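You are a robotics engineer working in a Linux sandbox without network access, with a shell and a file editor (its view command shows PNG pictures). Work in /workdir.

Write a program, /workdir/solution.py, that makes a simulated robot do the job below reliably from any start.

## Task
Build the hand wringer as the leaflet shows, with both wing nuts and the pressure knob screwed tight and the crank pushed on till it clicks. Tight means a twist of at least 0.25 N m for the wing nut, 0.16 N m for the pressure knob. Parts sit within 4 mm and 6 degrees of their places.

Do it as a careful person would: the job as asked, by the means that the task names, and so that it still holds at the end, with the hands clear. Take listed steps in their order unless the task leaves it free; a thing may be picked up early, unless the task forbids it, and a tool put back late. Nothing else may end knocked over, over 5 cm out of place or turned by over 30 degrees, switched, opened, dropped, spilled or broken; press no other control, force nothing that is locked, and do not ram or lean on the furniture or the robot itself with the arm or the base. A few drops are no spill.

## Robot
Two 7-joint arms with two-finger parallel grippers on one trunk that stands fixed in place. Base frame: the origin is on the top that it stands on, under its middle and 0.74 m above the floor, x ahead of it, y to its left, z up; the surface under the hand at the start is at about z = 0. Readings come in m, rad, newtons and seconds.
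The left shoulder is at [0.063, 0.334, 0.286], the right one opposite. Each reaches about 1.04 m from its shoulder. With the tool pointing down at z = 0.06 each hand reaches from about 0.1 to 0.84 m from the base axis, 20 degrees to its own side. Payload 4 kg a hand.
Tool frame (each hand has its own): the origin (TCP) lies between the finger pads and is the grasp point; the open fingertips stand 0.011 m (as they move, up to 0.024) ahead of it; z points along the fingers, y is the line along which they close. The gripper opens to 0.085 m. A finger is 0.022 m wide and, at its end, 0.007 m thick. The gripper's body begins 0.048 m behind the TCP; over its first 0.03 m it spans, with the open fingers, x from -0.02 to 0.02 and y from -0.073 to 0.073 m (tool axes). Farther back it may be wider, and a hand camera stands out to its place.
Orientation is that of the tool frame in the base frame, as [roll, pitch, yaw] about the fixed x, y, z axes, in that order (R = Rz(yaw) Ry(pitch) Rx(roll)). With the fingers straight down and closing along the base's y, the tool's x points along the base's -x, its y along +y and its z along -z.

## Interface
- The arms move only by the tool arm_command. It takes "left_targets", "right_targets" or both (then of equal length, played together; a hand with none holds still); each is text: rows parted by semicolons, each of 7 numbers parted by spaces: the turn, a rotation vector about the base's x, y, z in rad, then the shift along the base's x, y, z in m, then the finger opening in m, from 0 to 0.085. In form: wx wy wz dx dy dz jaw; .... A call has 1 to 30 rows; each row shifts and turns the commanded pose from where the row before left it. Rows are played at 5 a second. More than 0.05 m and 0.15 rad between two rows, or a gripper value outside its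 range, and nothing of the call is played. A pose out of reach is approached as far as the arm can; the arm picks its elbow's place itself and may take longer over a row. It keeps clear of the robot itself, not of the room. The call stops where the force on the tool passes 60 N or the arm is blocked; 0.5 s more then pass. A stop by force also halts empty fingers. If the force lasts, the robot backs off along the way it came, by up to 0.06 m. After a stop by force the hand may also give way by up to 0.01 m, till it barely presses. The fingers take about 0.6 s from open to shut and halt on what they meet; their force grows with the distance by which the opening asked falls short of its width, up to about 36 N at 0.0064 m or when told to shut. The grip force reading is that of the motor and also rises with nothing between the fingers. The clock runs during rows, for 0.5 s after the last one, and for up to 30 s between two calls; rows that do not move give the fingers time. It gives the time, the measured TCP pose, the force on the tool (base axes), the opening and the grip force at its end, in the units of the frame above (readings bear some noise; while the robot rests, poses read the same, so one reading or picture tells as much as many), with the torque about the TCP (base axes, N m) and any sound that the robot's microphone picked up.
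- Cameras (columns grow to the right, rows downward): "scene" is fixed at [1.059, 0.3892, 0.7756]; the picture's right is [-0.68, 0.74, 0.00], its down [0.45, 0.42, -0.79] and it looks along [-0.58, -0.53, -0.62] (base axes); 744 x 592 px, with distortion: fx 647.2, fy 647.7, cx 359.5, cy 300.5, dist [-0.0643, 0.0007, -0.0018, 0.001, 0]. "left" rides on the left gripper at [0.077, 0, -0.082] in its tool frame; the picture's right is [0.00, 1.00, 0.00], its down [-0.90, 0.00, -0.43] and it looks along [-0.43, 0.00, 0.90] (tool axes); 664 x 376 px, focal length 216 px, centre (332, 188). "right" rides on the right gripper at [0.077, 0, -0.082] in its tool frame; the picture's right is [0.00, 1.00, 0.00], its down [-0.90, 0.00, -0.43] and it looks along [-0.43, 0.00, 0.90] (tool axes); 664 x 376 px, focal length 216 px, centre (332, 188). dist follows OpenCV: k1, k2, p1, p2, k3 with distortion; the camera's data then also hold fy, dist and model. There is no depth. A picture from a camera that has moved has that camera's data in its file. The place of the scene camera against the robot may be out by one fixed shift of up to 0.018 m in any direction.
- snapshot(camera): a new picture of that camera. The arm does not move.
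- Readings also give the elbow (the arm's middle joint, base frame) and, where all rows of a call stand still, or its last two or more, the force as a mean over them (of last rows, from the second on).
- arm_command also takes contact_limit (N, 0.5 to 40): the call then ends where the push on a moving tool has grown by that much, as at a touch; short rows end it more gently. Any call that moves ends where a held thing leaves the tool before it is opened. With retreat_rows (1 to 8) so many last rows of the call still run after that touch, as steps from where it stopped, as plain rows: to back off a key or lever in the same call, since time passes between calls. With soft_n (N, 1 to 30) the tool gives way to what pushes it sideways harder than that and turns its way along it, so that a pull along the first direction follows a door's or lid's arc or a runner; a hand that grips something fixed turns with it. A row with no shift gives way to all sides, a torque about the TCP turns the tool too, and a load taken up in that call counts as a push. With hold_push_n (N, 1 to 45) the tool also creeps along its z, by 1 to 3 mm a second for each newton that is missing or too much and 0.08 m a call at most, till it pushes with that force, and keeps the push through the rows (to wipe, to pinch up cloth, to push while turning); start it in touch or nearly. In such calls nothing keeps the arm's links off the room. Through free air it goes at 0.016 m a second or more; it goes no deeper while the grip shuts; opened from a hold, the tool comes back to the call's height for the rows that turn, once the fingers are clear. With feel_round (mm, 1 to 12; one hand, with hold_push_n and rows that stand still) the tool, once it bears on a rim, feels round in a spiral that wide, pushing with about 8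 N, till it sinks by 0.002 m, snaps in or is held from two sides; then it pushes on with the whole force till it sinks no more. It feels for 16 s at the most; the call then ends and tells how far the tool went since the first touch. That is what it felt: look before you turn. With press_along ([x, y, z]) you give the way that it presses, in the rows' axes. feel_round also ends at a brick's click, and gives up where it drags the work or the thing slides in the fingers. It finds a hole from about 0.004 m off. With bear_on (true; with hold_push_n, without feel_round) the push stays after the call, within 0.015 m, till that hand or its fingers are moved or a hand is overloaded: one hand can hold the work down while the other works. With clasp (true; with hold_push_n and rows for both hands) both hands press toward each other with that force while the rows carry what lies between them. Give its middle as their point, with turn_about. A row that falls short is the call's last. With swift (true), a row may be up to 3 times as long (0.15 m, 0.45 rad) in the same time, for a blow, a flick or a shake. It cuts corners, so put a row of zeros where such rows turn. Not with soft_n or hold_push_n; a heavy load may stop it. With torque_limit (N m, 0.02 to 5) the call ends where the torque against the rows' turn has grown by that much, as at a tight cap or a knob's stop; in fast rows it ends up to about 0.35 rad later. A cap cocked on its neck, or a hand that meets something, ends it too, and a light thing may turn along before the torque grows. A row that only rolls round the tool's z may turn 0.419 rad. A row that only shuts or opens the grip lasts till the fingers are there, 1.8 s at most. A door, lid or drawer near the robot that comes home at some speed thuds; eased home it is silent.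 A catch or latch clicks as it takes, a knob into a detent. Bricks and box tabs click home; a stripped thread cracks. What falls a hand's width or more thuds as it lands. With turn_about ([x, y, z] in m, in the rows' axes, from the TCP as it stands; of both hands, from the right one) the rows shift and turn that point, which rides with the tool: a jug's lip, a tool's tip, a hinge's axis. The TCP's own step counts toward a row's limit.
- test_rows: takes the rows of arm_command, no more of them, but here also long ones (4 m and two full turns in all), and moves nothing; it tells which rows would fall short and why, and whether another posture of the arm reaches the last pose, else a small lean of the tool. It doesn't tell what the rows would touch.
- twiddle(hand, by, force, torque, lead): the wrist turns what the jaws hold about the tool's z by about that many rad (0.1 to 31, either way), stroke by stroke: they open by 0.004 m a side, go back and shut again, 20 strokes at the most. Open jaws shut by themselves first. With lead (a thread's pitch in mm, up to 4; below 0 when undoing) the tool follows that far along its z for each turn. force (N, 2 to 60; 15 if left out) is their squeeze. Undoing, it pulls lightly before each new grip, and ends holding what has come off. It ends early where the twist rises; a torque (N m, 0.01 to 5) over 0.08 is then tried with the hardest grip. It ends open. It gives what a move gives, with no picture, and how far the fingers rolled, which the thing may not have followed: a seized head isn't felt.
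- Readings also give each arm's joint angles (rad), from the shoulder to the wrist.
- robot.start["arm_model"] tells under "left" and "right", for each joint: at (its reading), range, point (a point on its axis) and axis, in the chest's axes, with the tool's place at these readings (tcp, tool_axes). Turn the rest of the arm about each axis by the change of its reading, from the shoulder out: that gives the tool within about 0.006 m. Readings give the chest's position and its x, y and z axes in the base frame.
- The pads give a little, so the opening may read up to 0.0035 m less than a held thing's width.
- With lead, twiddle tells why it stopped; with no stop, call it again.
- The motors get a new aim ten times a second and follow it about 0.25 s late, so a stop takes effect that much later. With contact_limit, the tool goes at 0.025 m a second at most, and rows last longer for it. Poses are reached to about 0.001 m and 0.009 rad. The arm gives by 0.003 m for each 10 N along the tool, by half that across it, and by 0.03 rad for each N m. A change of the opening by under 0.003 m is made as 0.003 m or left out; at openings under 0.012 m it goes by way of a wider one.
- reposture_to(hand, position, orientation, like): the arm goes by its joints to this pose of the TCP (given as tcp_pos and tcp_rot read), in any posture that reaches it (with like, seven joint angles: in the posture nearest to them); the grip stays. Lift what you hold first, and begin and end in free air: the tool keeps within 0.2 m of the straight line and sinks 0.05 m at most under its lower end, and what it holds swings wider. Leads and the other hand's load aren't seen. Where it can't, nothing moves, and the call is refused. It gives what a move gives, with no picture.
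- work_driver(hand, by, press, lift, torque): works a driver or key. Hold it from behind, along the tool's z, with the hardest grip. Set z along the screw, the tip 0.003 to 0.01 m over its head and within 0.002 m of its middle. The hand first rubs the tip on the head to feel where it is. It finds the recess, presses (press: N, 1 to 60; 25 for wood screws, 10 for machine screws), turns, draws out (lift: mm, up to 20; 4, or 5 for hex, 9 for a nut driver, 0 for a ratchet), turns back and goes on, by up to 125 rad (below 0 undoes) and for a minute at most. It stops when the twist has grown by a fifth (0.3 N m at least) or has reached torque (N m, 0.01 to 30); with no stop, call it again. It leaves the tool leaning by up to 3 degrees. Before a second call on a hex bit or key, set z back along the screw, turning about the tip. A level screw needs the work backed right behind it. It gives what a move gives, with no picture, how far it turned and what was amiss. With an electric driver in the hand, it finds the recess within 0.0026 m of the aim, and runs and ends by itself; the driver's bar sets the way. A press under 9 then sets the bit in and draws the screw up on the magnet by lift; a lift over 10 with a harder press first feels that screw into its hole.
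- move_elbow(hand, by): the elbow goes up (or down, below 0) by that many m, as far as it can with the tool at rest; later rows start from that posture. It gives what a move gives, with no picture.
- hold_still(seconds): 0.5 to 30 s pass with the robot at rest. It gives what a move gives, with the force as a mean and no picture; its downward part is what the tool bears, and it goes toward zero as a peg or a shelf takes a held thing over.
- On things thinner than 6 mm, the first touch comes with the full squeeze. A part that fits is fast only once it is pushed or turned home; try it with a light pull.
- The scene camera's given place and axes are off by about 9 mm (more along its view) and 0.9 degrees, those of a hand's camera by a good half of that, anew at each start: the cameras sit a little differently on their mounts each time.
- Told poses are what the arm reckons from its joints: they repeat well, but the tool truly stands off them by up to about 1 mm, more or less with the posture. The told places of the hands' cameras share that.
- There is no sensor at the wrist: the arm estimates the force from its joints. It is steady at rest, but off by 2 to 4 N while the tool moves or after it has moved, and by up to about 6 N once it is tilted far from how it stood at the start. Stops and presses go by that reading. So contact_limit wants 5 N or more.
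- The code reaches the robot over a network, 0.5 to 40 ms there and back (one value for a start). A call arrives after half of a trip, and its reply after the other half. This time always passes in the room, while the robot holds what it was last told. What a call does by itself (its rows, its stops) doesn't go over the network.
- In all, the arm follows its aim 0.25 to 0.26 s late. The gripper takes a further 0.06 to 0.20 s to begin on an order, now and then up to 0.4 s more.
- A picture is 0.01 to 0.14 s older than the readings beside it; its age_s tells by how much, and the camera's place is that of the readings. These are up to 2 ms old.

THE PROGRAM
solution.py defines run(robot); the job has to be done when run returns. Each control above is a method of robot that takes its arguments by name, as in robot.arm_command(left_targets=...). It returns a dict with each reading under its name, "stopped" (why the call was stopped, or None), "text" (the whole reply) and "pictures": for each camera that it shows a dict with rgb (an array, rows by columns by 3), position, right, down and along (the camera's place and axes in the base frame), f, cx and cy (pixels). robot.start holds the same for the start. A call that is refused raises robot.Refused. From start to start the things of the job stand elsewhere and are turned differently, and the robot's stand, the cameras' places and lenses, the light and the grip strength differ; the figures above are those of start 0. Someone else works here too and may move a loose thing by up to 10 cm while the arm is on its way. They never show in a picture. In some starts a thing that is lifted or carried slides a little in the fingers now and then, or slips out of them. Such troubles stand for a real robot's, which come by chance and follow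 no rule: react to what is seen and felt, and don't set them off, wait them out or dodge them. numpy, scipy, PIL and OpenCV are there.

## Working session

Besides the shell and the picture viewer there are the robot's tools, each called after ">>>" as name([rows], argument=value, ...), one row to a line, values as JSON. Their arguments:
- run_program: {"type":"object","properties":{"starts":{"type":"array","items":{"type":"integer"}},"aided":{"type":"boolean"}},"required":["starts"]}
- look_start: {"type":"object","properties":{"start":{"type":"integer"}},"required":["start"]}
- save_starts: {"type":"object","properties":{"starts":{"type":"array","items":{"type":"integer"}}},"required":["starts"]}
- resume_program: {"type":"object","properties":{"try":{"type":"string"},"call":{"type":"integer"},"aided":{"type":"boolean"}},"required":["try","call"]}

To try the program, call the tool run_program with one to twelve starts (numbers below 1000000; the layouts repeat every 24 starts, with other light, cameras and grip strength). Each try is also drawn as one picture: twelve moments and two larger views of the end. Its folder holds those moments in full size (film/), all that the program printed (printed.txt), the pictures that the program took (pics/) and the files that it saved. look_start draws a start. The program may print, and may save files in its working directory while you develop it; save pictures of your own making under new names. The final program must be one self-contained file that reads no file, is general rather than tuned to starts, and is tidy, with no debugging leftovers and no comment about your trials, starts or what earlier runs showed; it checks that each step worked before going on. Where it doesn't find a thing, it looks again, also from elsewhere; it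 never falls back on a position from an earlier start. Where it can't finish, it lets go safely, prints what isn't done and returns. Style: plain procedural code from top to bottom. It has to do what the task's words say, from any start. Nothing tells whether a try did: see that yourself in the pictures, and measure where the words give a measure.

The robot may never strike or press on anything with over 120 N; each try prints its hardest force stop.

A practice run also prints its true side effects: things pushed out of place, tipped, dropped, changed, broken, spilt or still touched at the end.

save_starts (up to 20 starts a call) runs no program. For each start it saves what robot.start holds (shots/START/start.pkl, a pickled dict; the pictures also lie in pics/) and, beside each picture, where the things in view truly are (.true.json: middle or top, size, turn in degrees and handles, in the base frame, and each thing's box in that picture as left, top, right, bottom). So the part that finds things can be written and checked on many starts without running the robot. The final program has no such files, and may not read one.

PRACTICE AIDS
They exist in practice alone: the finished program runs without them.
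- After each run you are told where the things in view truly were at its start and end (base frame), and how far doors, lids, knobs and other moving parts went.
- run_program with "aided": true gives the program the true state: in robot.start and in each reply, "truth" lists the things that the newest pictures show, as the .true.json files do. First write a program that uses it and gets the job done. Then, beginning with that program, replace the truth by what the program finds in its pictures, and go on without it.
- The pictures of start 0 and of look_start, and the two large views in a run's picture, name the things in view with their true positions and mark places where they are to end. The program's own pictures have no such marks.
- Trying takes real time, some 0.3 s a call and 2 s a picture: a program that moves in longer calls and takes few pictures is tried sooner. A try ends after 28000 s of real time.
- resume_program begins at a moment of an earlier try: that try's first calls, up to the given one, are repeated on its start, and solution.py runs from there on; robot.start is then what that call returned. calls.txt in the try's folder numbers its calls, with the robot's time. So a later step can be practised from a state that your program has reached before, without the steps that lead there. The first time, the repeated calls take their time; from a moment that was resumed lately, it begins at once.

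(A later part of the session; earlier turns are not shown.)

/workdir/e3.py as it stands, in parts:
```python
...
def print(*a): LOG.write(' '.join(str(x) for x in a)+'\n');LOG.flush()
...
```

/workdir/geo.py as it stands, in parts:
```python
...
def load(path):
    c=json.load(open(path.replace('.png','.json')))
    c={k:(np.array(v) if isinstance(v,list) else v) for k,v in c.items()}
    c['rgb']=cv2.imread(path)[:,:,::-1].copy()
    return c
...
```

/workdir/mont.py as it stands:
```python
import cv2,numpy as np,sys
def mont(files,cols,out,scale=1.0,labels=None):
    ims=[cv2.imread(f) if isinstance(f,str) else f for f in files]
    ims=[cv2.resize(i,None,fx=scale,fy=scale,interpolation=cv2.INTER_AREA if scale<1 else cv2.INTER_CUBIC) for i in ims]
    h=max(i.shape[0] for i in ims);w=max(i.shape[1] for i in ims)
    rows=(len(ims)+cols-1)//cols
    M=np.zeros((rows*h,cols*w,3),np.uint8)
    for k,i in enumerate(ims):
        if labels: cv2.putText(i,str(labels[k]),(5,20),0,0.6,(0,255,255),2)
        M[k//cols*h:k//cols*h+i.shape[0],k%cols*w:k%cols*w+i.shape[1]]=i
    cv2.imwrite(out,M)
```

```bash
cd /workdir; cat src/f_hands.py
```

```text
# ---------------------------------------------------------------- measuring at the wringer

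def near_things(thing, T, reach=0.2):
    return [other for other in loose_things([thing])
            if np.linalg.norm(middle_of(other) - T[:3, 3]) < reach + SHAPES[other["kind"]]["radius"]]


def loose_parts(thing, reach):
    """The parts that lie about within reach of a thing, the nearest first."""
    parts = [other for other in near_things(thing, thing["at"], reach)
             if other["kind"] in SEATS and not other.get("fitted") and not other.get("place")]
    return sorted(parts, key=lambda other: clearance(*models([thing])[0], *models([other])[0], reach))


def watch(hand, thing, T):
    """Takes a picture of a part at T from the side, with the hand that doesn't hold it."""
    shape, holder = SHAPES[thing["kind"]], other_hand(hand)
    middle, points = apply(T, shape["middle"]), apply(T, shape["at"][::len(shape["at"]) // 40])
    blockers = models(near_things(thing, T, 0.05)) + [(hand_model(STATE[holder]["jaw"]), tool(holder))]
    first_ray = unit(middle - (tool(holder) @ CAMERA)[:3, 3])
    options = []
    for heading, slant, far in itertools.product(range(0, 360, 30), (40, 55, 70), (0.17, 0.22, 0.3)):
        V = view_pose(middle, far + 0.3 * shape["radius"], heading, slant)
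        eye = (V @ CAMERA)[:3, 3]
        ray = unit(middle - eye)
        q, strain = postures(hand, V)
        if len(q):
            shown = ~np.any([hidden(other, apply(inv(B), points), apply(inv(B), eye)) for other, B in blockers], 0)
            broadside = 1 - 0.8 * abs(ray @ T[:3, 1]) * (shape["radius"] > 0.06)
            options.append((shown.mean() ** 2 * (0.3 + np.linalg.norm(np.cross(ray, first_ray))) * broadside / far
                            / (1 + 0.1 * strain.min() + distance(V, STATE[hand]["aim"]) ** 0.3), V))
    return look_from(hand, [V for _, V in sorted(options, key=lambda option: -option[0])])


def register(picture, things, hiding):
    """Corrects the pose from which a picture was taken, so that it agrees with these things in it."""
    told, lens = picture["tool"], CAMERA @ STATE[picture["hand"]]["mount"]
    hiding = picture["hands"] + hiding

    def scene(x):
        return [(picture, SHAPES[thing["kind"]], thing["at"], told @ nudge(x) @ lens, hiding) for thing in things]

    offsets, share, sigma = fit_edges(scene, [0.0015] * 3 + [0.003] * 3, (5, 3, 2, 1.5))
    log("  registered", picture["hand"], offsets[:3] / MM, offsets[3:] * 1000, "%.2f" % share, sigma[:3] / MM)  # DEV
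    return {**picture, "tool": told @ nudge(offsets)}


def measure(thing, T, pictures, pivot, spread, strays):
    """Fits a part that is at T to within the spread, or has strayed by one of these offsets, both taken about the
    pivot; gives its pose and the share of its edges that were found."""
    shape = SHAPES[thing["kind"]]
    around = models(near_things(thing, T))
    views = [(picture, camera(picture), picture["hands"] + around) for picture in pictures]

    def moved(offsets):
        return pivot @ nudge(offsets) @ inv(pivot) @ T

    poses = [T] + [moved(offsets) for offsets in strays]
    starts = [0]
    for i in scan_edges(shape, poses, views).argsort()[::-1][:60]:
        if len(starts) < 5 and all(np.abs(apply(poses[i] - poses[k], shape["points"])).max() > 0.0025 for k in starts[1:]):
            starts.append(i)
    found = []
    for number, i in enumerate(starts):
        start = np.array(strays[i - 1]) if i else np.zeros(6)
        offsets, share, sigma = fit_edges(lambda x: [(p, shape, moved(start + x), C, hiding) for p, C, hiding in views],
                                          np.array(spread) * (2 if number else 1), (3, 2, 2, 1.5))
        log("    fit", (offsets + start)[:3] / MM, np.degrees((offsets + start)[3:]), "%.2f" % share, sigma[:3] / MM)  # DEV
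        found.append((share - 0.05 * (number > 0), moved(start + offsets), share))
    return max(found, key=lambda one: one[0])[1:]


def sight(hand, thing, T, place):
    """Pictures of a part at about T by this hand and by the other, brought into line with what it is to go on."""
    pictures = watch(other_hand(hand), thing, T)
    pictures = [take_picture(hand)] + pictures
    hiding = models(near_things(thing, T)) + [(SHAPES[thing["kind"]], T)]
    return pictures[0]["tool"], [register(p, place["on"], hiding) if place["on"] else p for p in pictures]


def fit_held(hand, pictures):
    """Measures how the part sits in the fingers; the first picture is this hand's own."""
    held, true = STATE[hand]["held"], pictures[0]["tool"]
    thing = held["thing"]
    radius = SHAPES[thing["kind"]]["radius"]
    slides = [(x, 0, z, 0, tip, 0) for x in np.arange(-8, 8.1) * 0.0012 for z in np.arange(-4, 8.1) * 0.0012
              for tip in np.arange(-8, 8.1) * min(0.07, 0.002 / radius)]
    T, share = measure(thing, true @ inv(held["at"]), pictures, true @ shift(z=fingertip(held["width"]) - 0.007),
                       (0.0006, 0.0002, 0.0006, 0.003, 0.004, 0.005 if radius > 0.06 else 0.015), slides)
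    log("  held", thing["kind"], "slid", (inv(true @ inv(held["at"])) @ T)[:3, 3] / MM, "%.1f" % angle(true @ inv(held["at"]), T), "%.2f" % share)  # DEV
    keep_fit(pictures, thing, T)  # DEV
    held["at"], thing["at"] = inv(T) @ true, T


# ---------------------------------------------------------------- taking and setting down

def level(thing):
    """Takes the noise out of the tilt of a thing that lies flat."""
    middle = middle_of(thing)
    for (down, _), likeness in itertools.product(RESTS[thing["kind"]], likenesses(thing["kind"])[:2]):
        now = (thing["at"] @ likeness)[:3, :3] @ down
        if between(now, -Z) < 3:
            thing["at"] = about(middle, turn_onto(now, -Z)) @ thing["at"]
            return


def nearest_likeness(kind, T, wanted):
    return min((T @ likeness for likeness in likenesses(kind)), key=lambda other: angle(other, wanted))


def close_on(hand, thing, T, grip):
    """Shuts the fingers on a part at T; tells whether they hold it, and opens them again if they don't."""
    width = set_jaw(hand, grip["width"] - (0.008 if thing["kind"] == "drip pan" else 0.018))
    log("  gripped", thing["kind"], "%.1f of %.1f" % (width / MM, grip["width"] / MM), reading(hand, "gripper_force"))  # DEV
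    if -0.0045 < width - grip["width"] < 0.002:
        STATE[hand]["held"] = {**grip, "thing": thing, "at": inv(T) @ STATE[hand]["aim"]}
    else:
        set_jaw(hand, grip["opening"])
    return bool(STATE[hand]["held"])


def still_there(thing, pictures):
    """Finds a part again in new pictures, in its seat if it was put in one, else on the top near where it was."""
    if thing.get("place"):
        T, share = measure(thing, thing["at"], pictures, pose(middle_of(thing)), [0.0015] * 3 + [0.02] * 3, [])
        log("  still", (T - thing["at"])[:3, 3] / MM, "%.2f" % share)  # DEV
        if share > 0.4:
            thing["at"] = T
            return True
    thing["lost"] = not refind(thing, pictures, 0.12)
    level(thing)
    return not thing["lost"]


def reach_down(hand, thing, end, grip):
    """Brings the open fingers round a part; for a thin one they feel for what it lies on."""
    tips, points = lowest(hand_model(grip["width"]), end), apply(thing["at"], SHAPES[thing["kind"]]["points"])[:, 2]
    glide(hand, end @ shift(z=-0.035))
    if np.ptp(points) > 0.005 or tips < points.min() - 0.0005:
        return glide(hand, shift(z=max(0, 0.0008 - tips)) @ end, 0.01, contact_limit=14)
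    glide(hand, end @ shift(z=0.005), 0.003, contact_limit=10)
    return tool(hand)[2, 3] < end[2, 3] + 0.002


def pick_up(thing, stance):
    """Looks at a part once more and lifts it; tells whether the hand has it."""
    hand, grip, kind = stance["hand"], stance["grip"], thing["kind"]
    park(other_hand(hand))
    end = stance["at"] @ grip["at"]
    heading = heading_of(-end[:3, 0])
    pictures = look_down(hand, middle_of(thing), 0.17 + 0.6 * SHAPES[kind]["radius"],
                         (heading + 90, heading - 90, heading, heading + 180))
    set_jaw(hand, grip["opening"])
    go(hand, end @ shift(z=-0.06), stance["joints"])
    pictures.append(take_picture(hand))
    if not still_there(thing, pictures):
        return False
    keep_fit(pictures, thing, thing["at"])  # DEV
    T = nearest_likeness(kind, thing["at"], stance["at"])
    if distance(T, stance["at"]) > 0.008 or angle(T, stance["at"]) > 12:
        return False
    if reach_down(hand, thing, T @ grip["at"], grip) and close_on(hand, thing, T, grip):
        thing["place"] = None
        glide(hand, pose(stance["place"]["rise"] * stance["place"]["way"]) @ STATE[hand]["aim"], 0.015)
        return True
    grip["cost"] += 0.7
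    glide(hand, STATE[hand]["aim"] @ shift(z=-0.06))
    for other in loose_parts(thing, 0.2):
        refind(other, pictures, 0.12)
    return False


def let_go(hand):
    """Opens the fingers and draws them back."""
    arm = STATE[hand]
    held, arm["held"] = arm["held"], None
    if held:
        set_jaw(hand, held["opening"])
    glide(hand, arm["aim"] @ shift(z=-0.06), 0.015)


def line_up(stance):
    """Brings the held part before its place and corrects its pose there; gives the tool's pose at the place."""
    hand, place = stance["hand"], stance["place"]
    thing, out = STATE[hand]["held"]["thing"], pose(place["rise"] * place["way"])
    end = stance["at"] @ STATE[hand]["held"]["at"]
    go(hand, out @ end, stance["joints"])
    for _ in range(4 * bool(place["on"])):
        told, pictures = sight(hand, thing, thing["at"], place)
        fit_held(hand, pictures)
        before, end = end, stance["at"] @ inv(thing["at"]) @ told
        glide(hand, out @ end)
        log("  corrected", (end - before)[:3, 3] / MM, "%.2f" % angle(end, before))  # DEV
        if distance(end, before) < 0.003 and angle(end, before) < 2:
            break
    return end


def lower_in(stance, aim, slack):
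    """Lowers the held part to within slack of its place, aiming so far short; gives the tool's pose at the place."""
    hand, way = stance["hand"], stance["place"]["way"]
    across = np.array([np.cross(stance["at"][:3, 0], way), stance["at"][:3, 0]])
    for aside in ((0, 0), (0, 0), (1.4, 0), (-1.4, 0), (0, 1.4), (0, -1.4)):
        end = pose(aside @ across * MM) @ line_up(stance)
        glide(hand, pose(stance["place"]["rise"] * way) @ end)
        glide(hand, pose(aim * way) @ end, 0.01, contact_limit=12)
        left = (tool(hand) - end)[:3, 3] @ way
        if left > slack and reading(hand, "wrist_force") @ way < 6:
            glide(hand, pose(aim * way) @ end, 0.005, contact_limit=14)
            left = (tool(hand) - end)[:3, 3] @ way
        log("  left", "%.1f" % (left / MM), "slack", slack)  # DEV
        if left < slack:
            return end
        glide(hand, pose(stance["place"]["rise"] * way) @ end, 0.012)
    raise RuntimeError(f"the {STATE[hand]['held']['thing']['kind']} didn't go into its place")


def set_down(stance):
    """Puts the held part at its place and lets it go."""
    thing = STATE[stance["hand"]]["held"]["thing"]
    lower_in(stance, stance["short"] or -0.002, stance["short"] + 0.003)
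    let_go(stance["hand"])
    thing["at"] = stance["at"]


def hand_over(giving, taking):
    """Passes the held part to the other hand."""
    giver, taker, grip = giving["hand"], taking["hand"], taking["grip"]
    thing = STATE[giver]["held"]["thing"]
    go(giver, giving["at"] @ STATE[giver]["held"]["at"], giving["joints"])
    set_jaw(taker, grip["opening"])
    go(taker, taking["at"] @ grip["at"] @ shift(z=-0.075), taking["joints"])
    pictures = [take_picture(giver), take_picture(taker)]
    fit_held(giver, pictures)
    T = nearest_likeness(thing["kind"], thing["at"], taking["at"])
    end = T @ grip["at"]
    glide(taker, end @ shift(z=-0.05))
    if not (glide(taker, end, 0.01, contact_limit=14) and close_on(taker, thing, T, grip)):
        glide(taker, end @ shift(z=-0.075))
        raise RuntimeError(f"the {thing['kind']} couldn't be handed over")
    let_go(giver)


def wrist_turn(hand):
    return STATE[hand]["signs"][6] * reading(hand, "joint angles")[6]


def twist(hand):
    """The torque that works against tightening."""
    return -reading(hand, "ft_torque") @ tool(hand)[:3, 2]


def wind(hand, zero, tight):
    """Turns what the fingers hold until the wrist stands at a quarter turn; tells whether the twist reached tight."""
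    for _ in range(12):
        rest = np.pi / 2 - wrist_turn(hand)
        if rest < 0.15:
            break
        if STATE["reading"]["stopped"] or twist(hand) - zero > 0.6 * tight:
            roll(hand, 0.08, step=0.05)
        else:
            roll(hand, rest, 0.0005 * rest, 0.125, torque_limit=0.42)
        log("NOTE wind", "q7 %.2f twist %.2f w %.1f z %.1f" % (wrist_turn(hand), twist(hand) - zero, reading(hand, "grip_width") / MM, tool(hand)[2, 3] / MM), reading(hand, "wrist_force"))  # DEV
        if twist(hand) - zero > tight:
            return True
    return False


def screw_in(stance):
    """Sets the held nut or knob on its thread and turns it, half a turn at a time, until it is tight."""
    hand, grip = stance["hand"], stance["grip"]
    arm = STATE[hand]
    thing = arm["held"]["thing"]
    lead_in, tight = THREADS[thing["kind"]]
    joints = np.r_[stance["joints"][:6], -1.9 * arm["signs"][6]]
    spun = turn(Z, np.degrees((stance["joints"] - joints)[6] * arm["signs"][6]))
    end = lower_in({**stance, "at": stance["at"] @ spun, "joints": joints}, 0.0, lead_in)
    home, arm["held"] = end @ inv(arm["held"]["at"]) @ grip["at"], None
    height, zeros = (tool(hand) - end)[2, 3], [0.0]
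    park(other_hand(hand))
    for _ in range(int(lead_in / 0.0006) + 8):
        thing["fast"] = wind(hand, np.mean(zeros), tight)
        if thing["fast"]:
            break
        set_jaw(hand, 0.048)
        roll(hand, -np.pi)
        zeros.append(twist(hand))
        height = max(height - 0.0006, 0.002)
        for _ in range(3):
            arm["aim"] = tool(hand)
            goal = pose(home[:3, 3] + height * Z, (turn_onto(arm["aim"][:3, 2], home[:3, 2]) @ arm["aim"])[:3, :3])
            if glide(hand, goal, 0.004) and distance(tool(hand), goal) < 0.002:
                break
        if not -0.0045 < set_jaw(hand, 0) - grip["width"] < 0.005:
            break
    thing["at"] = pose(stance["at"][:3, 3], (tool(hand) @ turn(Z, -28) @ inv(grip["at"]))[:3, :3])
    set_jaw(hand, 0.048)
    let_go(hand)


def push_on(stance):
    """Pushes the held crank onto its shaft until it clicks."""
    hand, way = stance["hand"], stance["place"]["way"]
    arm = STATE[hand]
    thing = arm["held"]["thing"]
    STATE["clicked"] = False
    end = lower_in(stance, -0.002, 0.008)
    for _ in range(25):
        if STATE["clicked"] or np.linalg.norm(reading(hand, "wrist_force")) > 54:
            break
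        glide(hand, pose(-0.0012 * way) @ arm["aim"])
        log("NOTE push", (tool(hand) - end)[:3, 3] / MM, reading(hand, "wrist_force"))  # DEV
    for _ in range(5):
        push = reading(hand, "wrist_force") @ way
        if push > 6:
            glide(hand, pose(0.00012 * push * way) @ arm["aim"])
    arm["aim"] = tool(hand)
    if not STATE["clicked"]:
        glide(hand, pose(stance["place"]["rise"] * way) @ end, 0.005)
        raise RuntimeError("the crank didn't click")
    let_go(hand)
    thing.update(at=stance["at"], fast=True)


def hang_down(crank):
    """Turns the fitted crank by its handle, between the open fingers, until it hangs straight down."""
    frame = all_of("frame")[0]
    for _ in range(3):
        raised_by = np.degrees(rotvec(inv(frame["at"]) @ crank["at"])[1])
        log("NOTE crank raised by %.1f" % raised_by)  # DEV
        if abs(raised_by) < 3.5:
            return
        handles = [apply(crank["at"] @ turn(Y, -part), (0, 0.052, -0.055)) for part in np.linspace(0, raised_by, 5)]
        lead = 0.007 * np.sign(raised_by) * frame["at"][:3, 0]
        for hand, lean, yaw in itertools.product(HANDS[::-1], (0, 20, -15, 40), (-90, 90)):
            axes = pose(axes=frame["at"][:3, :3]) @ turn(X, -lean) @ turn(Z, yaw) @ DOWN @ shift(z=-0.015)
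            way = [pose(handles[0]) @ axes @ shift(z=-0.06), pose(handles[0]) @ axes,
                   *(pose(handle + lead) @ axes for handle in handles[1:]), pose(handles[-1]) @ axes]
            way.append(way[-1] @ shift(z=-0.06))
            joints = [posture(hand, T) for T in way]
            if all(q is not None and links_clear(hand, q) and is_clear(hand_model(0.033), T, 0.002, loose_things([crank]))
                   for q, T in zip(joints, way)):
                break
        else:
            break
        park(other_hand(hand))
        set_jaw(hand, 0.033)
        go(hand, way[0], joints[1])
        if all(glide(hand, T, 0.01, contact_limit=25) for T in way[1:-1]):
            crank["at"] = crank["at"] @ turn(Y, -raised_by)
        glide(hand, STATE[hand]["aim"] @ shift(z=-0.06), 0.015)
        pictures = sight(hand, crank, crank["at"], place_at(crank["at"], on=[frame]))[1]
        crank["at"], share = measure(crank, crank["at"], pictures, crank["at"], [0.001] * 3 + [0.01, 0.04, 0.01],
                                     [(0, 0, 0, 0, swung, 0) for swung in np.arange(-1.3, 1.3, 0.03)])
        keep_fit(pictures, crank, crank["at"]); log("NOTE share", share)  # DEV
    print("The crank is on, but may not hang straight down.")


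def seated(hand, thing, place):
    """Looks whether a part that was let go sits at its place."""
    wanted = thing["at"]
    pictures = sight(hand, thing, wanted, place)[1]
    strays = [(*up * place["way"], *lean * axis) for up in np.arange(0, place["rise"], 0.0012)
              for axis in wanted[:3, :2].T for lean in np.arange(-4, 5) * 0.002 / SHAPES[thing["kind"]]["radius"]]
    T, share = measure(thing, wanted, pictures, pose(middle_of(thing)), [0.001] * 3 + [0.012] * 3, strays)
    keep_fit(pictures, thing, T)  # DEV
    log("  seated", thing["kind"], (inv(wanted) @ T)[:3, 3] / MM, "%.1f" % angle(T, wanted), "%.2f" % share)  # DEV
    if share < 0.3:
        return thing.get("fast") or not search(thing, 1)
    rise = max(place["rise"] - (T - wanted)[:3, 3] @ place["way"], 0.02)
    thing.update(at=T, place=place_at(T, rise, place["way"]))
    return share < 0.5 or (distance(T, wanted) < 0.004 and angle(T, wanted) < 7)


def search(thing, rounds=3):
    """Seeks a part on the top, ever farther from where it was; tells whether it was found."""
    middle, pictures = middle_of(thing) * (1, 1, 0), []
    first, second = sorted(HANDS, key=lambda hand: np.linalg.norm(STATE[hand]["shoulder"] - middle) + 0.2 * (hand == "left"))
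    for hand, aside, far, reach in ((first, 0.07, 0.27, 0.17), (first, 0.17, 0.36, 0.35), (second, 0.2, 0.4, 0.6))[:rounds]:
        park(other_hand(hand))
        set_jaw(hand, 0.085)
        for heading in range(0, 360, 180 if aside < 0.1 else 90):
            pictures += look_down(hand, middle + apply(turn(Z, heading), aside * X), far, (heading, heading + 90, heading - 90))
        if refind(thing, pictures, reach):
            return True
    return False


def put_aside(hand):
    """Lays what the hand holds on a free piece of the top."""
    held = STATE[hand]["held"]
    if held:
        thing = held["thing"]
        shape = SHAPES[thing["kind"]]
        spots = free_spots(thing, shape["radius"] + 0.03) + free_spots(thing, 0.04)
        for spot, yaw in itertools.product(spots, (0, 45, -45, 90, -90, 135, -135, 180)):
            T = turn(Z, yaw) @ thing["at"]
            T = pose(spot - apply(T, shape["middle"])) @ T
            T = shift(z=-min(lowest(shape, T), lowest(hand_model(held["opening"]), T @ held["at"]))) @ T
            end = T @ held["at"]
            if way_clear(hand, [end], 0.005, -0.001) and travel(hand, shift(z=0.06) @ end):
                glide(hand, end, 0.01, contact_limit=14)
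                let_go(hand)
                thing.update(at=T, lost=True)
                return


def make_room(thing):
    """Moves away the neighbour that keeps the fingers from a part."""
    for other in loose_parts(thing, 0.08):
        if stances(thing["kind"], place_at(thing["at"]), loose_things([thing, other])) and plan_move(other, None):
            return bring(other, None)
    raise RuntimeError(f"the fingers have no room at the {thing['kind']}")


def carry(thing, goal):
    """Makes one move of a part toward its goal; tells whether it is there."""
    stages = plan_move(thing, goal)
    if not stages:
        make_room(thing)
        return False
    log("PLAN", thing["kind"], [(s["hand"], round(float(s["cost"]), 1), float(s["short"])) for s in stages], stages[0]["grip"]["at"][:3, 2], stages[0]["grip"]["at"][:3, 3] / MM)  # DEV
    if not pick_up(thing, stages[0]):
        return False
    if len(stages) == 4:
        hand_over(*stages[1:3])
    last = stages[-1]
    if last["place"] is not goal:
        set_down(last)
        return goal is None
    (screw_in if goal["use"] == "screw" else push_on if thing["kind"] == "crank" else set_down)(last)
    return seated(last["hand"], thing, goal) or thing.get("fast")


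def bring(thing, goal):
    """Moves a part to its goal, or out of the way if it has none, trying again where something goes amiss."""
    for _ in range(10):
        if thing.get("lost") and not search(thing):
            raise RuntimeError(f"the {thing['kind']} wasn't found again")
        if STATE["reading"]["clock"] - STATE["began"] > 700: raise RuntimeError("too slow")  # DEV
        try:
            if carry(thing, goal):
                return
        except RuntimeError as trouble:
            print(f"Trying again: {trouble}.")
            log("TROUBLE", trouble)  # DEV
            for hand in HANDS:
                put_aside(hand)
    raise RuntimeError(f"the {thing['kind']} couldn't be brought to its place")
```

```bash
cd /workdir; cat src/y_run.py src/z_dev.py; cat dev.py; cat show.sh; ls runs; ls runs/019* | head -30
```

```text
def fit(kind, side):
    """Does one step of the leaflet."""
    thing = next(thing for thing in all_of(kind) if not thing.get("fitted"))
    if kind == "pressure knob":
        bring(thing, knob_socket())
    bring(thing, goal_of(kind, side))
    thing["fitted"] = True
    if not thing.get("fast", True):
        raise RuntimeError(f"the {kind} didn't become tight")
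    if kind == "crank":
        hang_down(thing)


def run(robot):
    STATE.clear()
    STATE.update(robot=robot, reading=robot.start, things=[], floor=0.265)
    for hand in HANDS:
        if RESUME: break  # DEV
        set_up_arm(hand)
    undone = list(STEPS)
    try:
        if not resume(robot): map_the_top()  # DEV
        # FINAL map_the_top()
        for step in STEPS:
            if dev_step(step, undone): continue  # DEV
            fit(*step)
            undone.remove(step)
    except (RuntimeError, robot.Refused) as trouble:
        print(f"Stopped: {trouble}. Not done: {', '.join(kind for kind, _ in undone)}.")
    for hand in HANDS:
        try:
            put_aside(hand)
            park(hand)
        except (RuntimeError, robot.Refused) as trouble:
            print(f"The {hand} hand isn't clear: {trouble}.")
    if not undone:
        print("The wringer is built.")
    checkpoint(16)  # DEV


import pickle, time, os  # DEV
np.set_printoptions(precision=3, suppress=True, linewidth=220)  # DEV
LOG = []  # DEV
RESUME = None  # DEV
def log(*a):  # DEV
    if not LOG: LOG.append(open("log.txt", "w"))  # DEV
    LOG[0].write(" ".join(str(x) for x in a) + "\n"); LOG[0].flush()  # DEV
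def keep_picture(hand, shot, picture):  # DEV
    n = STATE["count"] = STATE.get("count", -1) + 1  # DEV
    picture["number"] = n  # DEV
    state = {"things": [dict(t) for t in STATE["things"]], "mount": STATE[hand]["mount"], "arms": {h: STATE[h] for h in HANDS}}  # DEV
    reading = {k: v for k, v in STATE["reading"].items() if k not in ("pictures", "text", "truth", "arm_model")}  # DEV
    shot = dict(shot); shot["rgb"] = cv2.imencode(".png", shot["rgb"])[1]  # DEV
    pickle.dump({"hand": hand, "shot": shot, "reading": reading, "state": state, "truth": STATE.get("truth")}, open("P%03d.pkl" % n, "wb"))  # DEV
    log("picture", n, hand, "cam-aim", (picture["tool"][:3, 3] - STATE[hand]["aim"][:3, 3]) / MM, "cam-tcp", (picture["tool"][:3, 3] - tool(hand)[:3, 3]) / MM)  # DEV
def keep_fit(pictures, thing, T):  # DEV
    shape, ims = SHAPES[thing["kind"]], []  # DEV
    for p in pictures:  # DEV
        C = camera(p); im = (255 * (p["rgb"][:, :, ::-1] / 255.) ** 0.75).astype(np.uint8)  # DEV
        U = pixels(p, apply(inv(C) @ T, shape["points"])); lo = np.maximum(U.min(0) - 25, 0).astype(int); hi = np.minimum(U.max(0) + 25, (664, 376)).astype(int)  # DEV
        if np.any(hi - lo < 5): continue  # DEV
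        s = int(np.clip(450 / (hi - lo).max(), 1, 5)); im = cv2.resize(im[lo[1]:hi[1], lo[0]:hi[0]], None, fx=s, fy=s, interpolation=cv2.INTER_CUBIC)  # DEV
        for a in pixels(p, apply(inv(C) @ T, shape["at"][visible_edges(p, shape, T, C, p["hands"] + models(near_things(thing, T)))])):  # DEV
            cv2.circle(im, tuple((((a - lo + .5) * s - .5) * 16).astype(int)), 10, (255, 0, 255), -1, cv2.LINE_AA, 4)  # DEV
        ims.append(im)  # DEV
    if ims: cv2.imwrite("F%03d.png" % STATE["count"], np.hstack([np.pad(i, ((0, max(len(j) for j in ims) - len(i)), (0, 4), (0, 0))) for i in ims]))  # DEV
    for t in STATE.get("truth") or []:  # DEV
        if t["name"].endswith(thing["kind"]) and np.linalg.norm(t["centre"] - apply(T, shape["middle"])) < 0.03:  # DEV
            log("  TRUTH", STATE["count"], "est-true", (apply(T, shape["middle"]) - t["centre"]) / MM, "yaw %.1f" % heading_of(T[:3, 0]), t.get("yaw"), "tilt", t.get("tilt"), "true in frame", apply(inv(all_of("frame")[0]["at"]), t["centre"]) / MM)  # DEV
def checkpoint(step):  # DEV
    STATE["step"] = step; log("CHECKPOINT", step, "calls", STATE.get("calls"), "clock", STATE["reading"]["clock"], "cpu %.0f" % time.process_time())  # DEV
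    pickle.dump({k: v for k, v in STATE.items() if k not in ("robot", "reading")}, open("S%02d.pkl" % step, "wb"))  # DEV
def resume(robot):  # DEV
    if RESUME: STATE.update(pickle.loads(RESUME))  # DEV
    return bool(RESUME)  # DEV
def dev_step(step, undone):  # DEV
    number = STEPS.index(step)  # DEV
    if number >= max(STATE.get("step", 0), FIRST):  # DEV
        checkpoint(number); STATE["began"] = STATE["reading"]["clock"]  # DEV
        try: fit(*step)  # DEV
        except RuntimeError as trouble:  # DEV
            log("FATAL", trouble)  # DEV
            if number < 9: raise  # DEV
            print("FATAL", trouble); [put_aside(h) for h in HANDS]; return True  # DEV
    undone.remove(step)  # DEV
    return True  # DEV
FIRST = 0  # DEV
import glob,os,sys
for f in sorted(glob.glob('/workdir/src/*.py')): exec(compile(open(f).read(),f,'exec'))
from mont import mont
VERB=[False]
def log(*a):
    if VERB[0]:print(*a)
def boot(i=0):
    STATE.clear();STATE['reading']=pickle.load(open(f'shots/{i%24}/start.pkl','rb'));STATE['things']=[]
    for h in HANDS:set_up_arm(h)
def oldpic(f,hand='right'):
    c=pickle.load(open(f,'rb'));p=read_picture(hand,c);p['hands']=p['hands'][HANDS.index(hand):][:1];return p
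def loadpic(run,n,state=False):
    d=pickle.load(open(glob.glob(f'runs/{run}*/P%03d.pkl'%n)[0],'rb'));d['shot']['rgb']=cv2.imdecode(d['shot']['rgb'],1)
    STATE['reading']={**STATE['reading'],**d['reading']}
    if state:STATE['things']=d['state']['things'];STATE[d['hand']]['mount']=d['state']['mount']
    p=read_picture(d['hand'],d['shot']);p['number']=n;return p
def draw(p,items,s=2,roi=None,C=None,gain=1.3,pad=12):
    C=camera(p) if C is None else C
    im=(255*(p['rgb'][:,:,::-1]/255.)**(1/gain)).astype(np.uint8)
    im=cv2.resize(im,None,fx=s,fy=s,interpolation=cv2.INTER_CUBIC);U=[]
    items=[(SHAPES[k] if isinstance(k,str) else k,T) for k,T in items]
    for shape,T in items:
        i=visible_edges(p,shape,T,C,[])
        if not len(i):continue
        d=shape['tangent'][i]*shape['length'][i][:,None]*0.25
        A,B=(pixels(p,apply(inv(C)@T,shape['at'][i]+k*d)) for k in(-1,1));U.append(A)
        for a,b in zip(A,B):cv2.line(im,tuple((((a+.5)*s-.5)*16).astype(int)),tuple((((b+.5)*s-.5)*16).astype(int)),(255,0,255),1,cv2.LINE_AA,4)
    if roi=='auto' and U:
        U=np.vstack(U);lo=np.maximum(U.min(0)-pad,0).astype(int);hi=(U.max(0)+pad).astype(int);roi=(*lo,*(hi-lo))
    if roi and roi!='auto': im=im[roi[1]*s:(roi[1]+roi[3])*s,roi[0]*s:(roi[0]+roi[2])*s]
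    return np.ascontiguousarray(im)
def yaw_of(T):return np.degrees(np.arctan2(T[1,0],T[0,0]))
def load_survey(run):
    boot(0);P=[loadpic(run,k) for k in range(18)]
    for h,k in(('right',9),('left',17)):
        d=pickle.load(open(glob.glob(f'runs/{run}*/P%03d.pkl'%k)[0],'rb'));STATE[h]['mount']=d['state']['mount']
    STATE['things']=d['state']['things'][:1];return P
def ray(p,u,v):
    C=camera(p);return C[:3,3],C[:3,:3]@np.linalg.solve(p['lens'],[u,v,1])
def onz(p,u,v,z=0):
    o,d=ray(p,u,v);return o+d*(z-o[2])/d[2]
def at_picture(run,ns):
    """state as at the last of the pictures ns"""
    boot(int(run.split('start')[1]))
    d=pickle.load(open(glob.glob(f'runs/{run}*/P%03d.pkl'%ns[-1])[0],'rb'))
    S=pickle.load(open(sorted(glob.glob(f'runs/{run}*/S*.pkl'))[0],'rb'))
    STATE.update({k:v for k,v in S.items() if k in('top','floor')});STATE.update(d['state']['arms']);STATE['things']=d['state']['things']
    for h in HANDS:
        if STATE[h]['held']:
            t=STATE[h]['held']['thing'];STATE[h]['held']['thing']=min(all_of(t['kind']),key=lambda o:distance(o['at'],t['at']))
    return [loadpic(run,n) for n in ns]
def at_step(run,n):
    last=sorted(glob.glob(f'runs/{run}*/P*.pkl'))
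    S=pickle.load(open(glob.glob(f'runs/{run}*/S%02d.pkl'%n)[0],'rb'))
    at_picture(run,[S['count']]);STATE.update(S)
#!/bin/bash
cat runs/$1*/log.txt | sed -E 's/ NOTE (hardest press|stops so far)[^N]*N?//g; s/ NOTE stops so far.*//' | grep -E "${2:-CHECK|PLAN|TRUTH|gripped|held|corrected|  left |seated|refound|stopped|TROUBLE|refused|NOTE}" | grep -v " off " | grep -v "^route\|^picture" | sed 's/; the commanded pose.*//; s/the force on the tool changed by as much as was asked/FORCE/' | cut -c1-170 | tail -n +${3:-1} | head -${4:-70}
003_start0
004_start0
005_start0
006_start24
007_start29
007_start30
007_start39
007_start41
007_start44
007_start45
008_start0
009_start0
010_start0
011_start0
012_start0
013_start0
014_start0
015_start0
016_start0
017_start0
018_start0
019_start48
019_start49
019_start50
019_start51
019_start52
019_start53
019_start54
019_start55
runs/019_start48:
F019.png
F021.png
F023.png
F025.png
F027.png
F029.png
F031.png
F033.png
F035.png
F037.png
F039.png
F041.png
F043.png
F045.png
F047.png
F049.png
F051.png
F053.png
F055.png
F057.png
F059.png
F061.png
F063.png
F065.png
F067.png
F069.png
F071.png
F073.png
F075.png
```

View /workdir/start0/pics/000_scene.png

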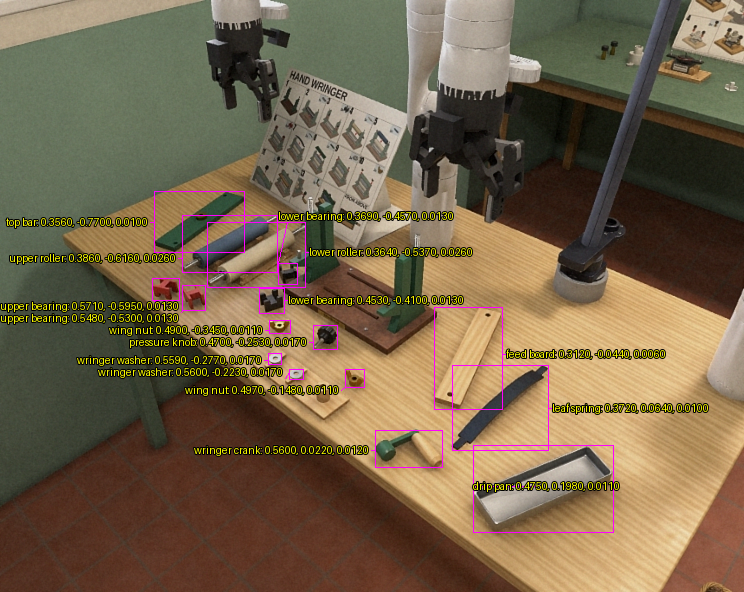

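```bash
cd /workdir; cat tr.py; python3 -c "
import json
d=json.load(open('shots/0/pics/000_scene.true.json')) if __import__('os').path.exists('shots/0/pics/000_scene.true.json') else None
print(str(d)[:1500])"; ls shots | head -50 | tr '\n' ' '; ls shots/0 shots/0/pics; ls runs/019_start48 | grep -v '^[FPS][0-9]' ; ls runs/019_start48/film; cat t6.py
```

```text
import json,glob,pickle
def truth(i):
    out=[]
    for c in ('scene','left','right'):
        for t in json.load(open(f'shots/{i}/pics/000_{c}.true.json'))['things']:
            if not any(o['name']==t['name'] and o['centre']==t['centre'] for o in out): out.append(t)
    return out
{'time_s': 0.0, 'things': [{'name': 'drip pan', 'centre': [0.475, 0.198, 0.011], 'size': [0.2, 0.058, 0.022], 'yaw': 157.0, 'tilt': 0, 'foot_top_z': [0.0, 0.022], 'box': [473, 445, 613, 532]}, {'name': 'lower bearing', 'centre': [0.453, -0.41, 0.013], 'size': [0.03, 0.037, 0.026], 'yaw': 70.0, 'tilt': 0, 'foot_top_z': [0.0, 0.026], 'box': [259, 288, 284, 313]}, {'name': 'upper bearing', 'centre': [0.571, -0.595, 0.013], 'size': [0.03, 0.037, 0.026], 'yaw': 24.0, 'tilt': 0, 'foot_top_z': [0.0, 0.026], 'box': [152, 278, 179, 300]}, {'name': 'lower bearing', 'centre': [0.369, -0.457, 0.013], 'size': [0.03, 0.037, 0.026], 'yaw': -27.0, 'tilt': 0, 'foot_top_z': [0.0, 0.026], 'box': [278, 263, 297, 284]}, {'name': 'upper bearing', 'centre': [0.548, -0.53, 0.013], 'size': [0.03, 0.037, 0.026], 'yaw': 165.0, 'tilt': 0, 'foot_top_z': [0.0, 0.026], 'box': [182, 285, 205, 310]}, {'name': 'lower roller', 'centre': [0.364, -0.537, 0.026], 'size': [0.04, 0.04, 0.294], 'yaw': 93.0, 'tilt': 90, 'foot_top_z': [0.005, 0.047], 'box': [207, 222, 305, 287]}, {'name': 'upper roller', 'centre': [0.386, -0.616, 0.026], 'size': [0.04, 0.04, 0.26], 'yaw':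 93.0, 'tilt': 90, 'foot_top_z': [0.005, 0.047], 'box': [182, 215, 277, 272]}, {'name': 'leaf spring', 'centre': [0.372, 0.064, 0.01], 'size': [0.248, 0.024, 0.019], 'yaw': 178.0, 'tilt': 0, 'foot_top_z': [0.0, 0.019], 'box': [452, 365, 548, 450]}, {'name': 'top bar', 'centre': [0.356, -0.77, 0.01], 'size': [0.256, 0.056, 0.02], 'yaw': 15.0, 'tilt': 0
0 1 10 11 12 13 14 15 16 17 18 19 2 20 21 22 23 3 4 5 6 7 8 9 shots/0:
pics
start.pkl

shots/0/pics:
000_left.json
000_left.png
000_left.true.json
000_right.json
000_right.png
000_right.true.json
000_scene.json
000_scene.png
000_scene.true.json
calls.txt
film
film.png
log.txt
pics
printed.txt
solution.py
00_0s.png
01_54s.png
02_94s.png
03_199s.png
04_310s.png
05_428s.png
06_661s.png
07_859s.png
08_1058s.png
09_1303s.png
10_1523s.png
11_1860s.png
exec(open('dev.py').read())
import re
for run in sys.argv[1:]:
    f='v/%s.state'%run
    P=load_survey(run)
    if os.path.exists(f): STATE['things'],STATE['top']=pickle.load(open(f,'rb'))
    else:
        survey=lambda:P;t=time.time();map_the_top();print('map',time.time()-t);pickle.dump((STATE['things'],STATE['top']),open(f,'wb'))
    print(run)
    for kind,side in STEPS:
      th=[t for t in all_of(kind) if not t.get('fitted')][0]
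      for goal in [knob_socket()]*(kind=='pressure knob')+[goal_of(kind,side)]:
        for leg in range(4):
            t=time.time()
            try: st=plan_move(th,goal)
            except RuntimeError as e: print('  ',kind,e);break
            if st is None: print('  ',kind,'BLOCKED');break
            a,b=st[0],st[-1];g=a['grip']
            print('  ',kind,[s['hand'][0] for s in st],'tilt',[round(between((s['at']@s['grip']['at'])[:3,2],-Z)) for s in st],'cost %.1f %.1f %.1f short %.0f'%(a['cost'],g['cost'],b['cost'],b['short']/MM),(g['at'][:3,3]/MM).round(),'' if b['place'] is goal else 'via %s'%b['at'][:3,3],'%.1fs'%(time.time()-t))
            th['at']=b['at']
            if b['place'] is goal:break
        th['at']=goal['at']
      th['fitted']=True
```

```bash
cd /workdir; for s in 48 50 53; do echo == $s; grep -n "CHECKPOINT 1[456]\|TROUBLE\|FATAL\|refused\|PLAN feed\|PLAN crank\|raised" runs/019_start$s/log.txt | tail -14 | cut -c1-200; done; grep -c refused runs/019*/log.txt; grep -h refused runs/019*/log.txt | cut -c1-200 | sort | uniq -c | sort -rn | head
```

```text
== 48
2352:CHECKPOINT 14 calls 692 clock 1582.9 cpu 192
2354:PLAN feed board [('right', 0.0, 0.0), ('right', 0.0, 0.0), ('left', 5.7, 0.0), ('left', 5.7, 0.0)] [ 0.  0. -1.] [ 0.     0.    23.882]
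2439:TROUBLE the left hand found no way to its goal
2564:FATAL the feed board wasn't found again
2565:CHECKPOINT 15 calls 761 clock 1765.1 cpu 205
2567:PLAN crank [('left', 0.0, 0.0), ('left', 2.3, 0.0)] [1. 0. 0.] [-17.072  20.3     0.   ]
2705:NOTE crank raised by 42.0
2715:FATAL the left hand found no way to its goal
2725:CHECKPOINT 16 calls 813 clock 1860.3 cpu 215
== 50
2034:TROUBLE no hand can get the feed board to its place
2036:TROUBLE no hand can get the feed board to its place
2038:TROUBLE no hand can get the feed board to its place
2040:TROUBLE no hand can get the feed board to its place
2042:TROUBLE no hand can get the feed board to its place
2044:TROUBLE no hand can get the feed board to its place
2046:TROUBLE no hand can get the feed board to its place
2048:TROUBLE no hand can get the feed board to its place
2049:FATAL the feed board couldn't be brought to its place
2050:CHECKPOINT 15 calls 586 clock 1325.2 cpu 249
2052:PLAN crank [('left', 0.0, 0.0), ('left', 2.3, 0.0)] [1. 0. 0.] [-17.072  20.3     0.   ]
2193:NOTE crank raised by 44.5
2201:FATAL the left hand found no way to its goal
2202:CHECKPOINT 16 calls 635 clock 1445.0 cpu 258
== 53
2459:TROUBLE no grip was found that brings the feed board to its place
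2461:TROUBLE no grip was found that brings the feed board to its place
2463:TROUBLE no grip was found that brings the feed board to its place
2465:TROUBLE no grip was found that brings the feed board to its place
2467:TROUBLE no grip was found that brings the feed board to its place
2469:TROUBLE no grip was found that brings the feed board to its place
2471:TROUBLE no grip was found that brings the feed board to its place
2472:FATAL the feed board couldn't be brought to its place
2473:CHECKPOINT 15 calls 734 clock 1681.3 cpu 198
2475:PLAN crank [('left', 0.0, 0.0), ('left', 2.3, 0.0)] [1. 0. 0.] [-17.072  20.3     0.   ]
2514:PLAN crank [('left', 0.0, 0.0), ('left', 2.3, 0.0)] [1. 0. 0.] [-17.072  20.3     0.   ]
2678:NOTE crank raised by 40.3
2688:FATAL the left hand found no way to its goal
2698:CHECKPOINT 16 calls 803 clock 1810.0 cpu 213
runs/019_start48/log.txt:0
runs/019_start49/log.txt:4
runs/019_start50/log.txt:2
runs/019_start51/log.txt:0
runs/019_start52/log.txt:3
runs/019_start53/log.txt:3
runs/019_start54/log.txt:0
runs/019_start55/log.txt:16
     28 refused it found no way there; nothing moved
```

```bash
cd /workdir; awk '/CHECKPOINT 14/,/CHECKPOINT 15/' runs/019_start48/log.txt | cut -c1-210 | head -70
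```

```text
CHECKPOINT 14 calls 692 clock 1582.9 cpu 192
plan feed board 40 4
PLAN feed board [('right', 0.0, 0.0), ('right', 0.0, 0.0), ('left', 5.7, 0.0), ('left', 5.7, 0.0)] [ 0.  0. -1.] [ 0.     0.    23.882]
route left [array([ 0.272, -0.198,  0.284]), array([0.283, 0.534, 0.36 ])] [0.283 0.534 0.36 ]
693 reposture_to {'hand': 'left'} 1588.3 
    left off [ 0.054  0.52  -0.141] 0.3 q [ 0.553  0.171 -0.052  2.007 -0.559  0.267 -1.902] F [-2.1 -0.5  2.7] T [ 0.37 -0.26  0.2 ] w 85.1
694 reposture_to {'hand': 'left'} 1590.9 
    left off [-0.415  0.594 -0.071] 0.2 q [ 0.047  0.072  0.126  1.862 -0.272  0.86  -1.374] F [-1.   0.9  2.2] T [ 0.2  -0.19  0.12] w 85.1
695 reposture_to {'hand': 'left'} 1593.6 
    left off [0.104 0.408 0.008] 0.1 q [-0.648 -0.024  0.089  1.714  0.003  1.452 -0.834] F [-1.3 -0.1  1.2] T [ 0.35 -0.02  0.08] w 85.1
route right [array([ 0.325, -0.29 ,  0.279]), array([ 0.305, -0.027,  0.215])] [ 0.305 -0.027  0.165]
696 reposture_to {'hand': 'right'} 1596.7 
    right off [-0.511  0.624  0.151] 0.2 q [ 0.885  0.295 -0.009  1.822  0.007  1.026 -2.142] F [ 0.9  1.2 -0.9] T [-0.13  0.16  0.16] w 48.5
697 arm_command {} 1597.7 
    right off [ 0.089 -0.176 -0.649] 0.2 q [ 0.883  0.368 -0.007  1.908  0.005  0.867 -2.14 ] F [ 0.6 -0.8 -0.7] T [0.08 0.16 0.1 ] w 48.5
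698 snapshot {'camera': 'right'} None 
picture 114 right cam-aim [-0.34 -0.14 -0.88] cam-tcp [-0.429  0.036 -0.231]
699 arm_command {} 1598.7 
    right off [-0.111 -0.176  0.551] 0.2 q [ 0.883  0.367 -0.007  1.906  0.005  0.871 -2.14 ] F [-0.2  0.4 -1.1] T [-0.08  0.07  0.08] w 58.5
route right [array([ 0.305, -0.027,  0.165]), array([ 0.311, -0.045,  0.084])] [ 0.311 -0.045  0.084]
700 reposture_to {'hand': 'right'} 1604.0 
    right off [-0.526 -0.36  -0.026] 0.1 q [ 0.853  0.408 -0.012  1.955  0.009  0.78  -0.545] F [-0.9  2.1 -1.8] T [-0.34  0.01 -0.03] w 58.5
701 reposture_to {'hand': 'right'} 1609.2 
    right off [ 0.003 -0.021  0.047] 0.1 q [ 0.843  0.457 -0.017  1.997  0.017  0.688  1.021] F [ 1.7  2.2 -0.8] T [-0.39  0.36  0.09] w 58.5
702 reposture_to {'hand': 'right'} 1614.5 
    right off [-0.458 -0.073  0.196] 0.3 q [ 0.852  0.504  0.007  2.042 -0.007  0.597  2.623] F [ 1.3  1.8 -0.6] T [-0.2   0.24 -0.04] w 58.5
703 snapshot {'camera': 'right'} None 
picture 115 right cam-aim [-0.468 -0.119  0.251] cam-tcp [-0.01  -0.045  0.056]
  sweep feed board 1.15 [ 0.311 -0.045  0.005]
  sweep feed board 0.83 [ 0.317 -0.087  0.005]
    judge feed board [ 0.311 -0.044  0.005] [-0.001  0.002  1.   ] -72 score 2.11 share 0.89
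    judge feed board [ 0.311 -0.044  0.005] [-0.001 -0.002  1.   ] 108 score 2.11 share 0.89
    judge feed board [ 0.314 -0.051  0.005] [-0.001 -0.     1.   ] -67 score 1.05 share 0.29
    judge feed board [ 0.314 -0.051  0.005] [-0.001  0.     1.   ] 113 score 1.06 share 0.29
    judge feed board [ 0.317 -0.087  0.005] [-0. -0.  1.] 86 score 1.05 share 0.17
    judge feed board [ 0.317 -0.087  0.005] [0. 0. 1.] -94 score 1.05 share 0.17
    judge feed board [ 0.317 -0.08   0.005] [ 0. -0.  1.] 90 score 1.06 share 0.18
    judge feed board [ 0.317 -0.08   0.005] [-0.  0.  1.] -90 score 1.06 share 0.18
refound feed board 2.11 moved [ 0.226  0.971 -0.368] 0.1 low -0.8
  TRUTH 115 est-true [-0.796  0.218 -1.2  ] yaw 108.5 -162.0 tilt 0 true in frame [-12.31  246.193   6.177]
704 arm_command {} 1616.5 
    right off [ 0.243 -0.01  -0.461] 0.2 q [0.846 0.565 0.002 2.056 0.    0.522 2.616] F [1.1 0.1 0.1] T [-0.05  0.2   0.06] w 58.5
705 arm_command {'contact_limit': 14} 1618.4 
    right off [ 0.043 -0.41  -0.661] 0.2 q [ 0.84   0.651 -0.007  2.077  0.01   0.415  2.606] F [-2.   0.7  0.1] T [-0.14 -0.23  0.08] w 58.5
706 arm_command {} 1619.5 
    right off [ 0.343 -0.41   0.439] 0.2 q [ 0.838  0.648 -0.007  2.077  0.01   0.417  2.608] F [-0.6  0.5  0.1] T [ 0.04 -0.07  0.03] w 44.0
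  gripped feed board 44.0 of 44.0 43.2
707 arm_command {} 1620.7 
    right off [-0.057 -0.01   0.239] 0.2 q [ 0.855  0.552  0.012  2.054 -0.012  0.536  2.628] F [ 0.1  1.5 -2.4] T [-0.27  0.1   0.01] w 44.0
route right [array([ 0.311, -0.044,  0.063]), array([ 0.5, -0.1,  0.3])] [ 0.5 -0.1  0.3]
708 reposture_to {'hand': 'right'} 1624.4 
    right off [-0.253 -0.792  0.171] 0.3 q [ 0.469  0.459 -0.009  1.281  0.002  1.401  1.618] F [ 0.5  1.  -2.1] T [-0.05  0.11 -0.06] w 44.0
709 arm_command {} 1625.7 
    left off [ 0.104  0.408 -0.092] 0.1 q [-0.646 -0.024  0.091  1.714  0.003  1.452 -0.836] F [-1.3  0.1  1.1] T [ 0.33 -0.02  0.1 ] w 24.8
route left [array([0.283, 0.534, 0.36 ]), array([0.492, 0.024, 0.581])] [0.492 0.024 0.281]
710 reposture_to {'hand': 'left'} 1629.0 
    left off [-0.256  0.264 -0.406] 0.3 q [-0.52   0.075  0.038  1.667  0.387  0.7   -1.314] F [-3.2 -0.7  4.9] T [-0.06  0.07 -0.27] w 24.8
711 reposture_to {'hand': 'left'} 1631.8 
    left off [0.515 0.051 0.   ] 0.3 q [-0.435  0.164 -0.082  1.63   0.543 -0.04  -1.56 ] F [-4.2 -2.1  6.4] T [-0.21  0.78  0.27] w 24.8
712 reposture_to {'hand': 'left'} 1634.8 
    left off [-0.151 -0.529  0.198] 0.1 q [-0.178  0.244  0.01   1.604  1.187 -0.819 -2.316] F [-3.8  1.1  3.9] T [0.56 0.36 0.54] w 24.8
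713 reposture_to {'hand': 'left'} 1637.7 
    left off [-0.422  0.097 -0.26 ] 0.2 q [-0.035  0.332 -0.035  1.571  1.583 -1.571 -2.808] F [ 1.8 -0.5  1.4] T [ 0.73 -0.59  0.08] w 24.8
714 arm_command {} 1639.8 
    left off [-0.322  0.097 -0.76 ] 0.3 q [-0.019  0.833 -0.016  1.909  1.583 -1.569 -1.967] F [-0.7 -0.9  1. ] T [ 0.6  -0.51  0.38] w 24.8
715 snapshot {'camera': 'right'} None 
picture 116 right cam-aim [ 0.016 -0.52   0.382] cam-tcp [ 0.469 -0.028  0.511]
716 snapshot {'camera': 'left'} None 
picture 117 left cam-aim [-0.125 -0.412 -1.098] cam-tcp [ 0.197 -0.509 -0.338]
    fit [-0.16   0.018 -0.204] [-0.075 -0.222 -0.284] 0.83 [0.15  0.039 0.088]
```

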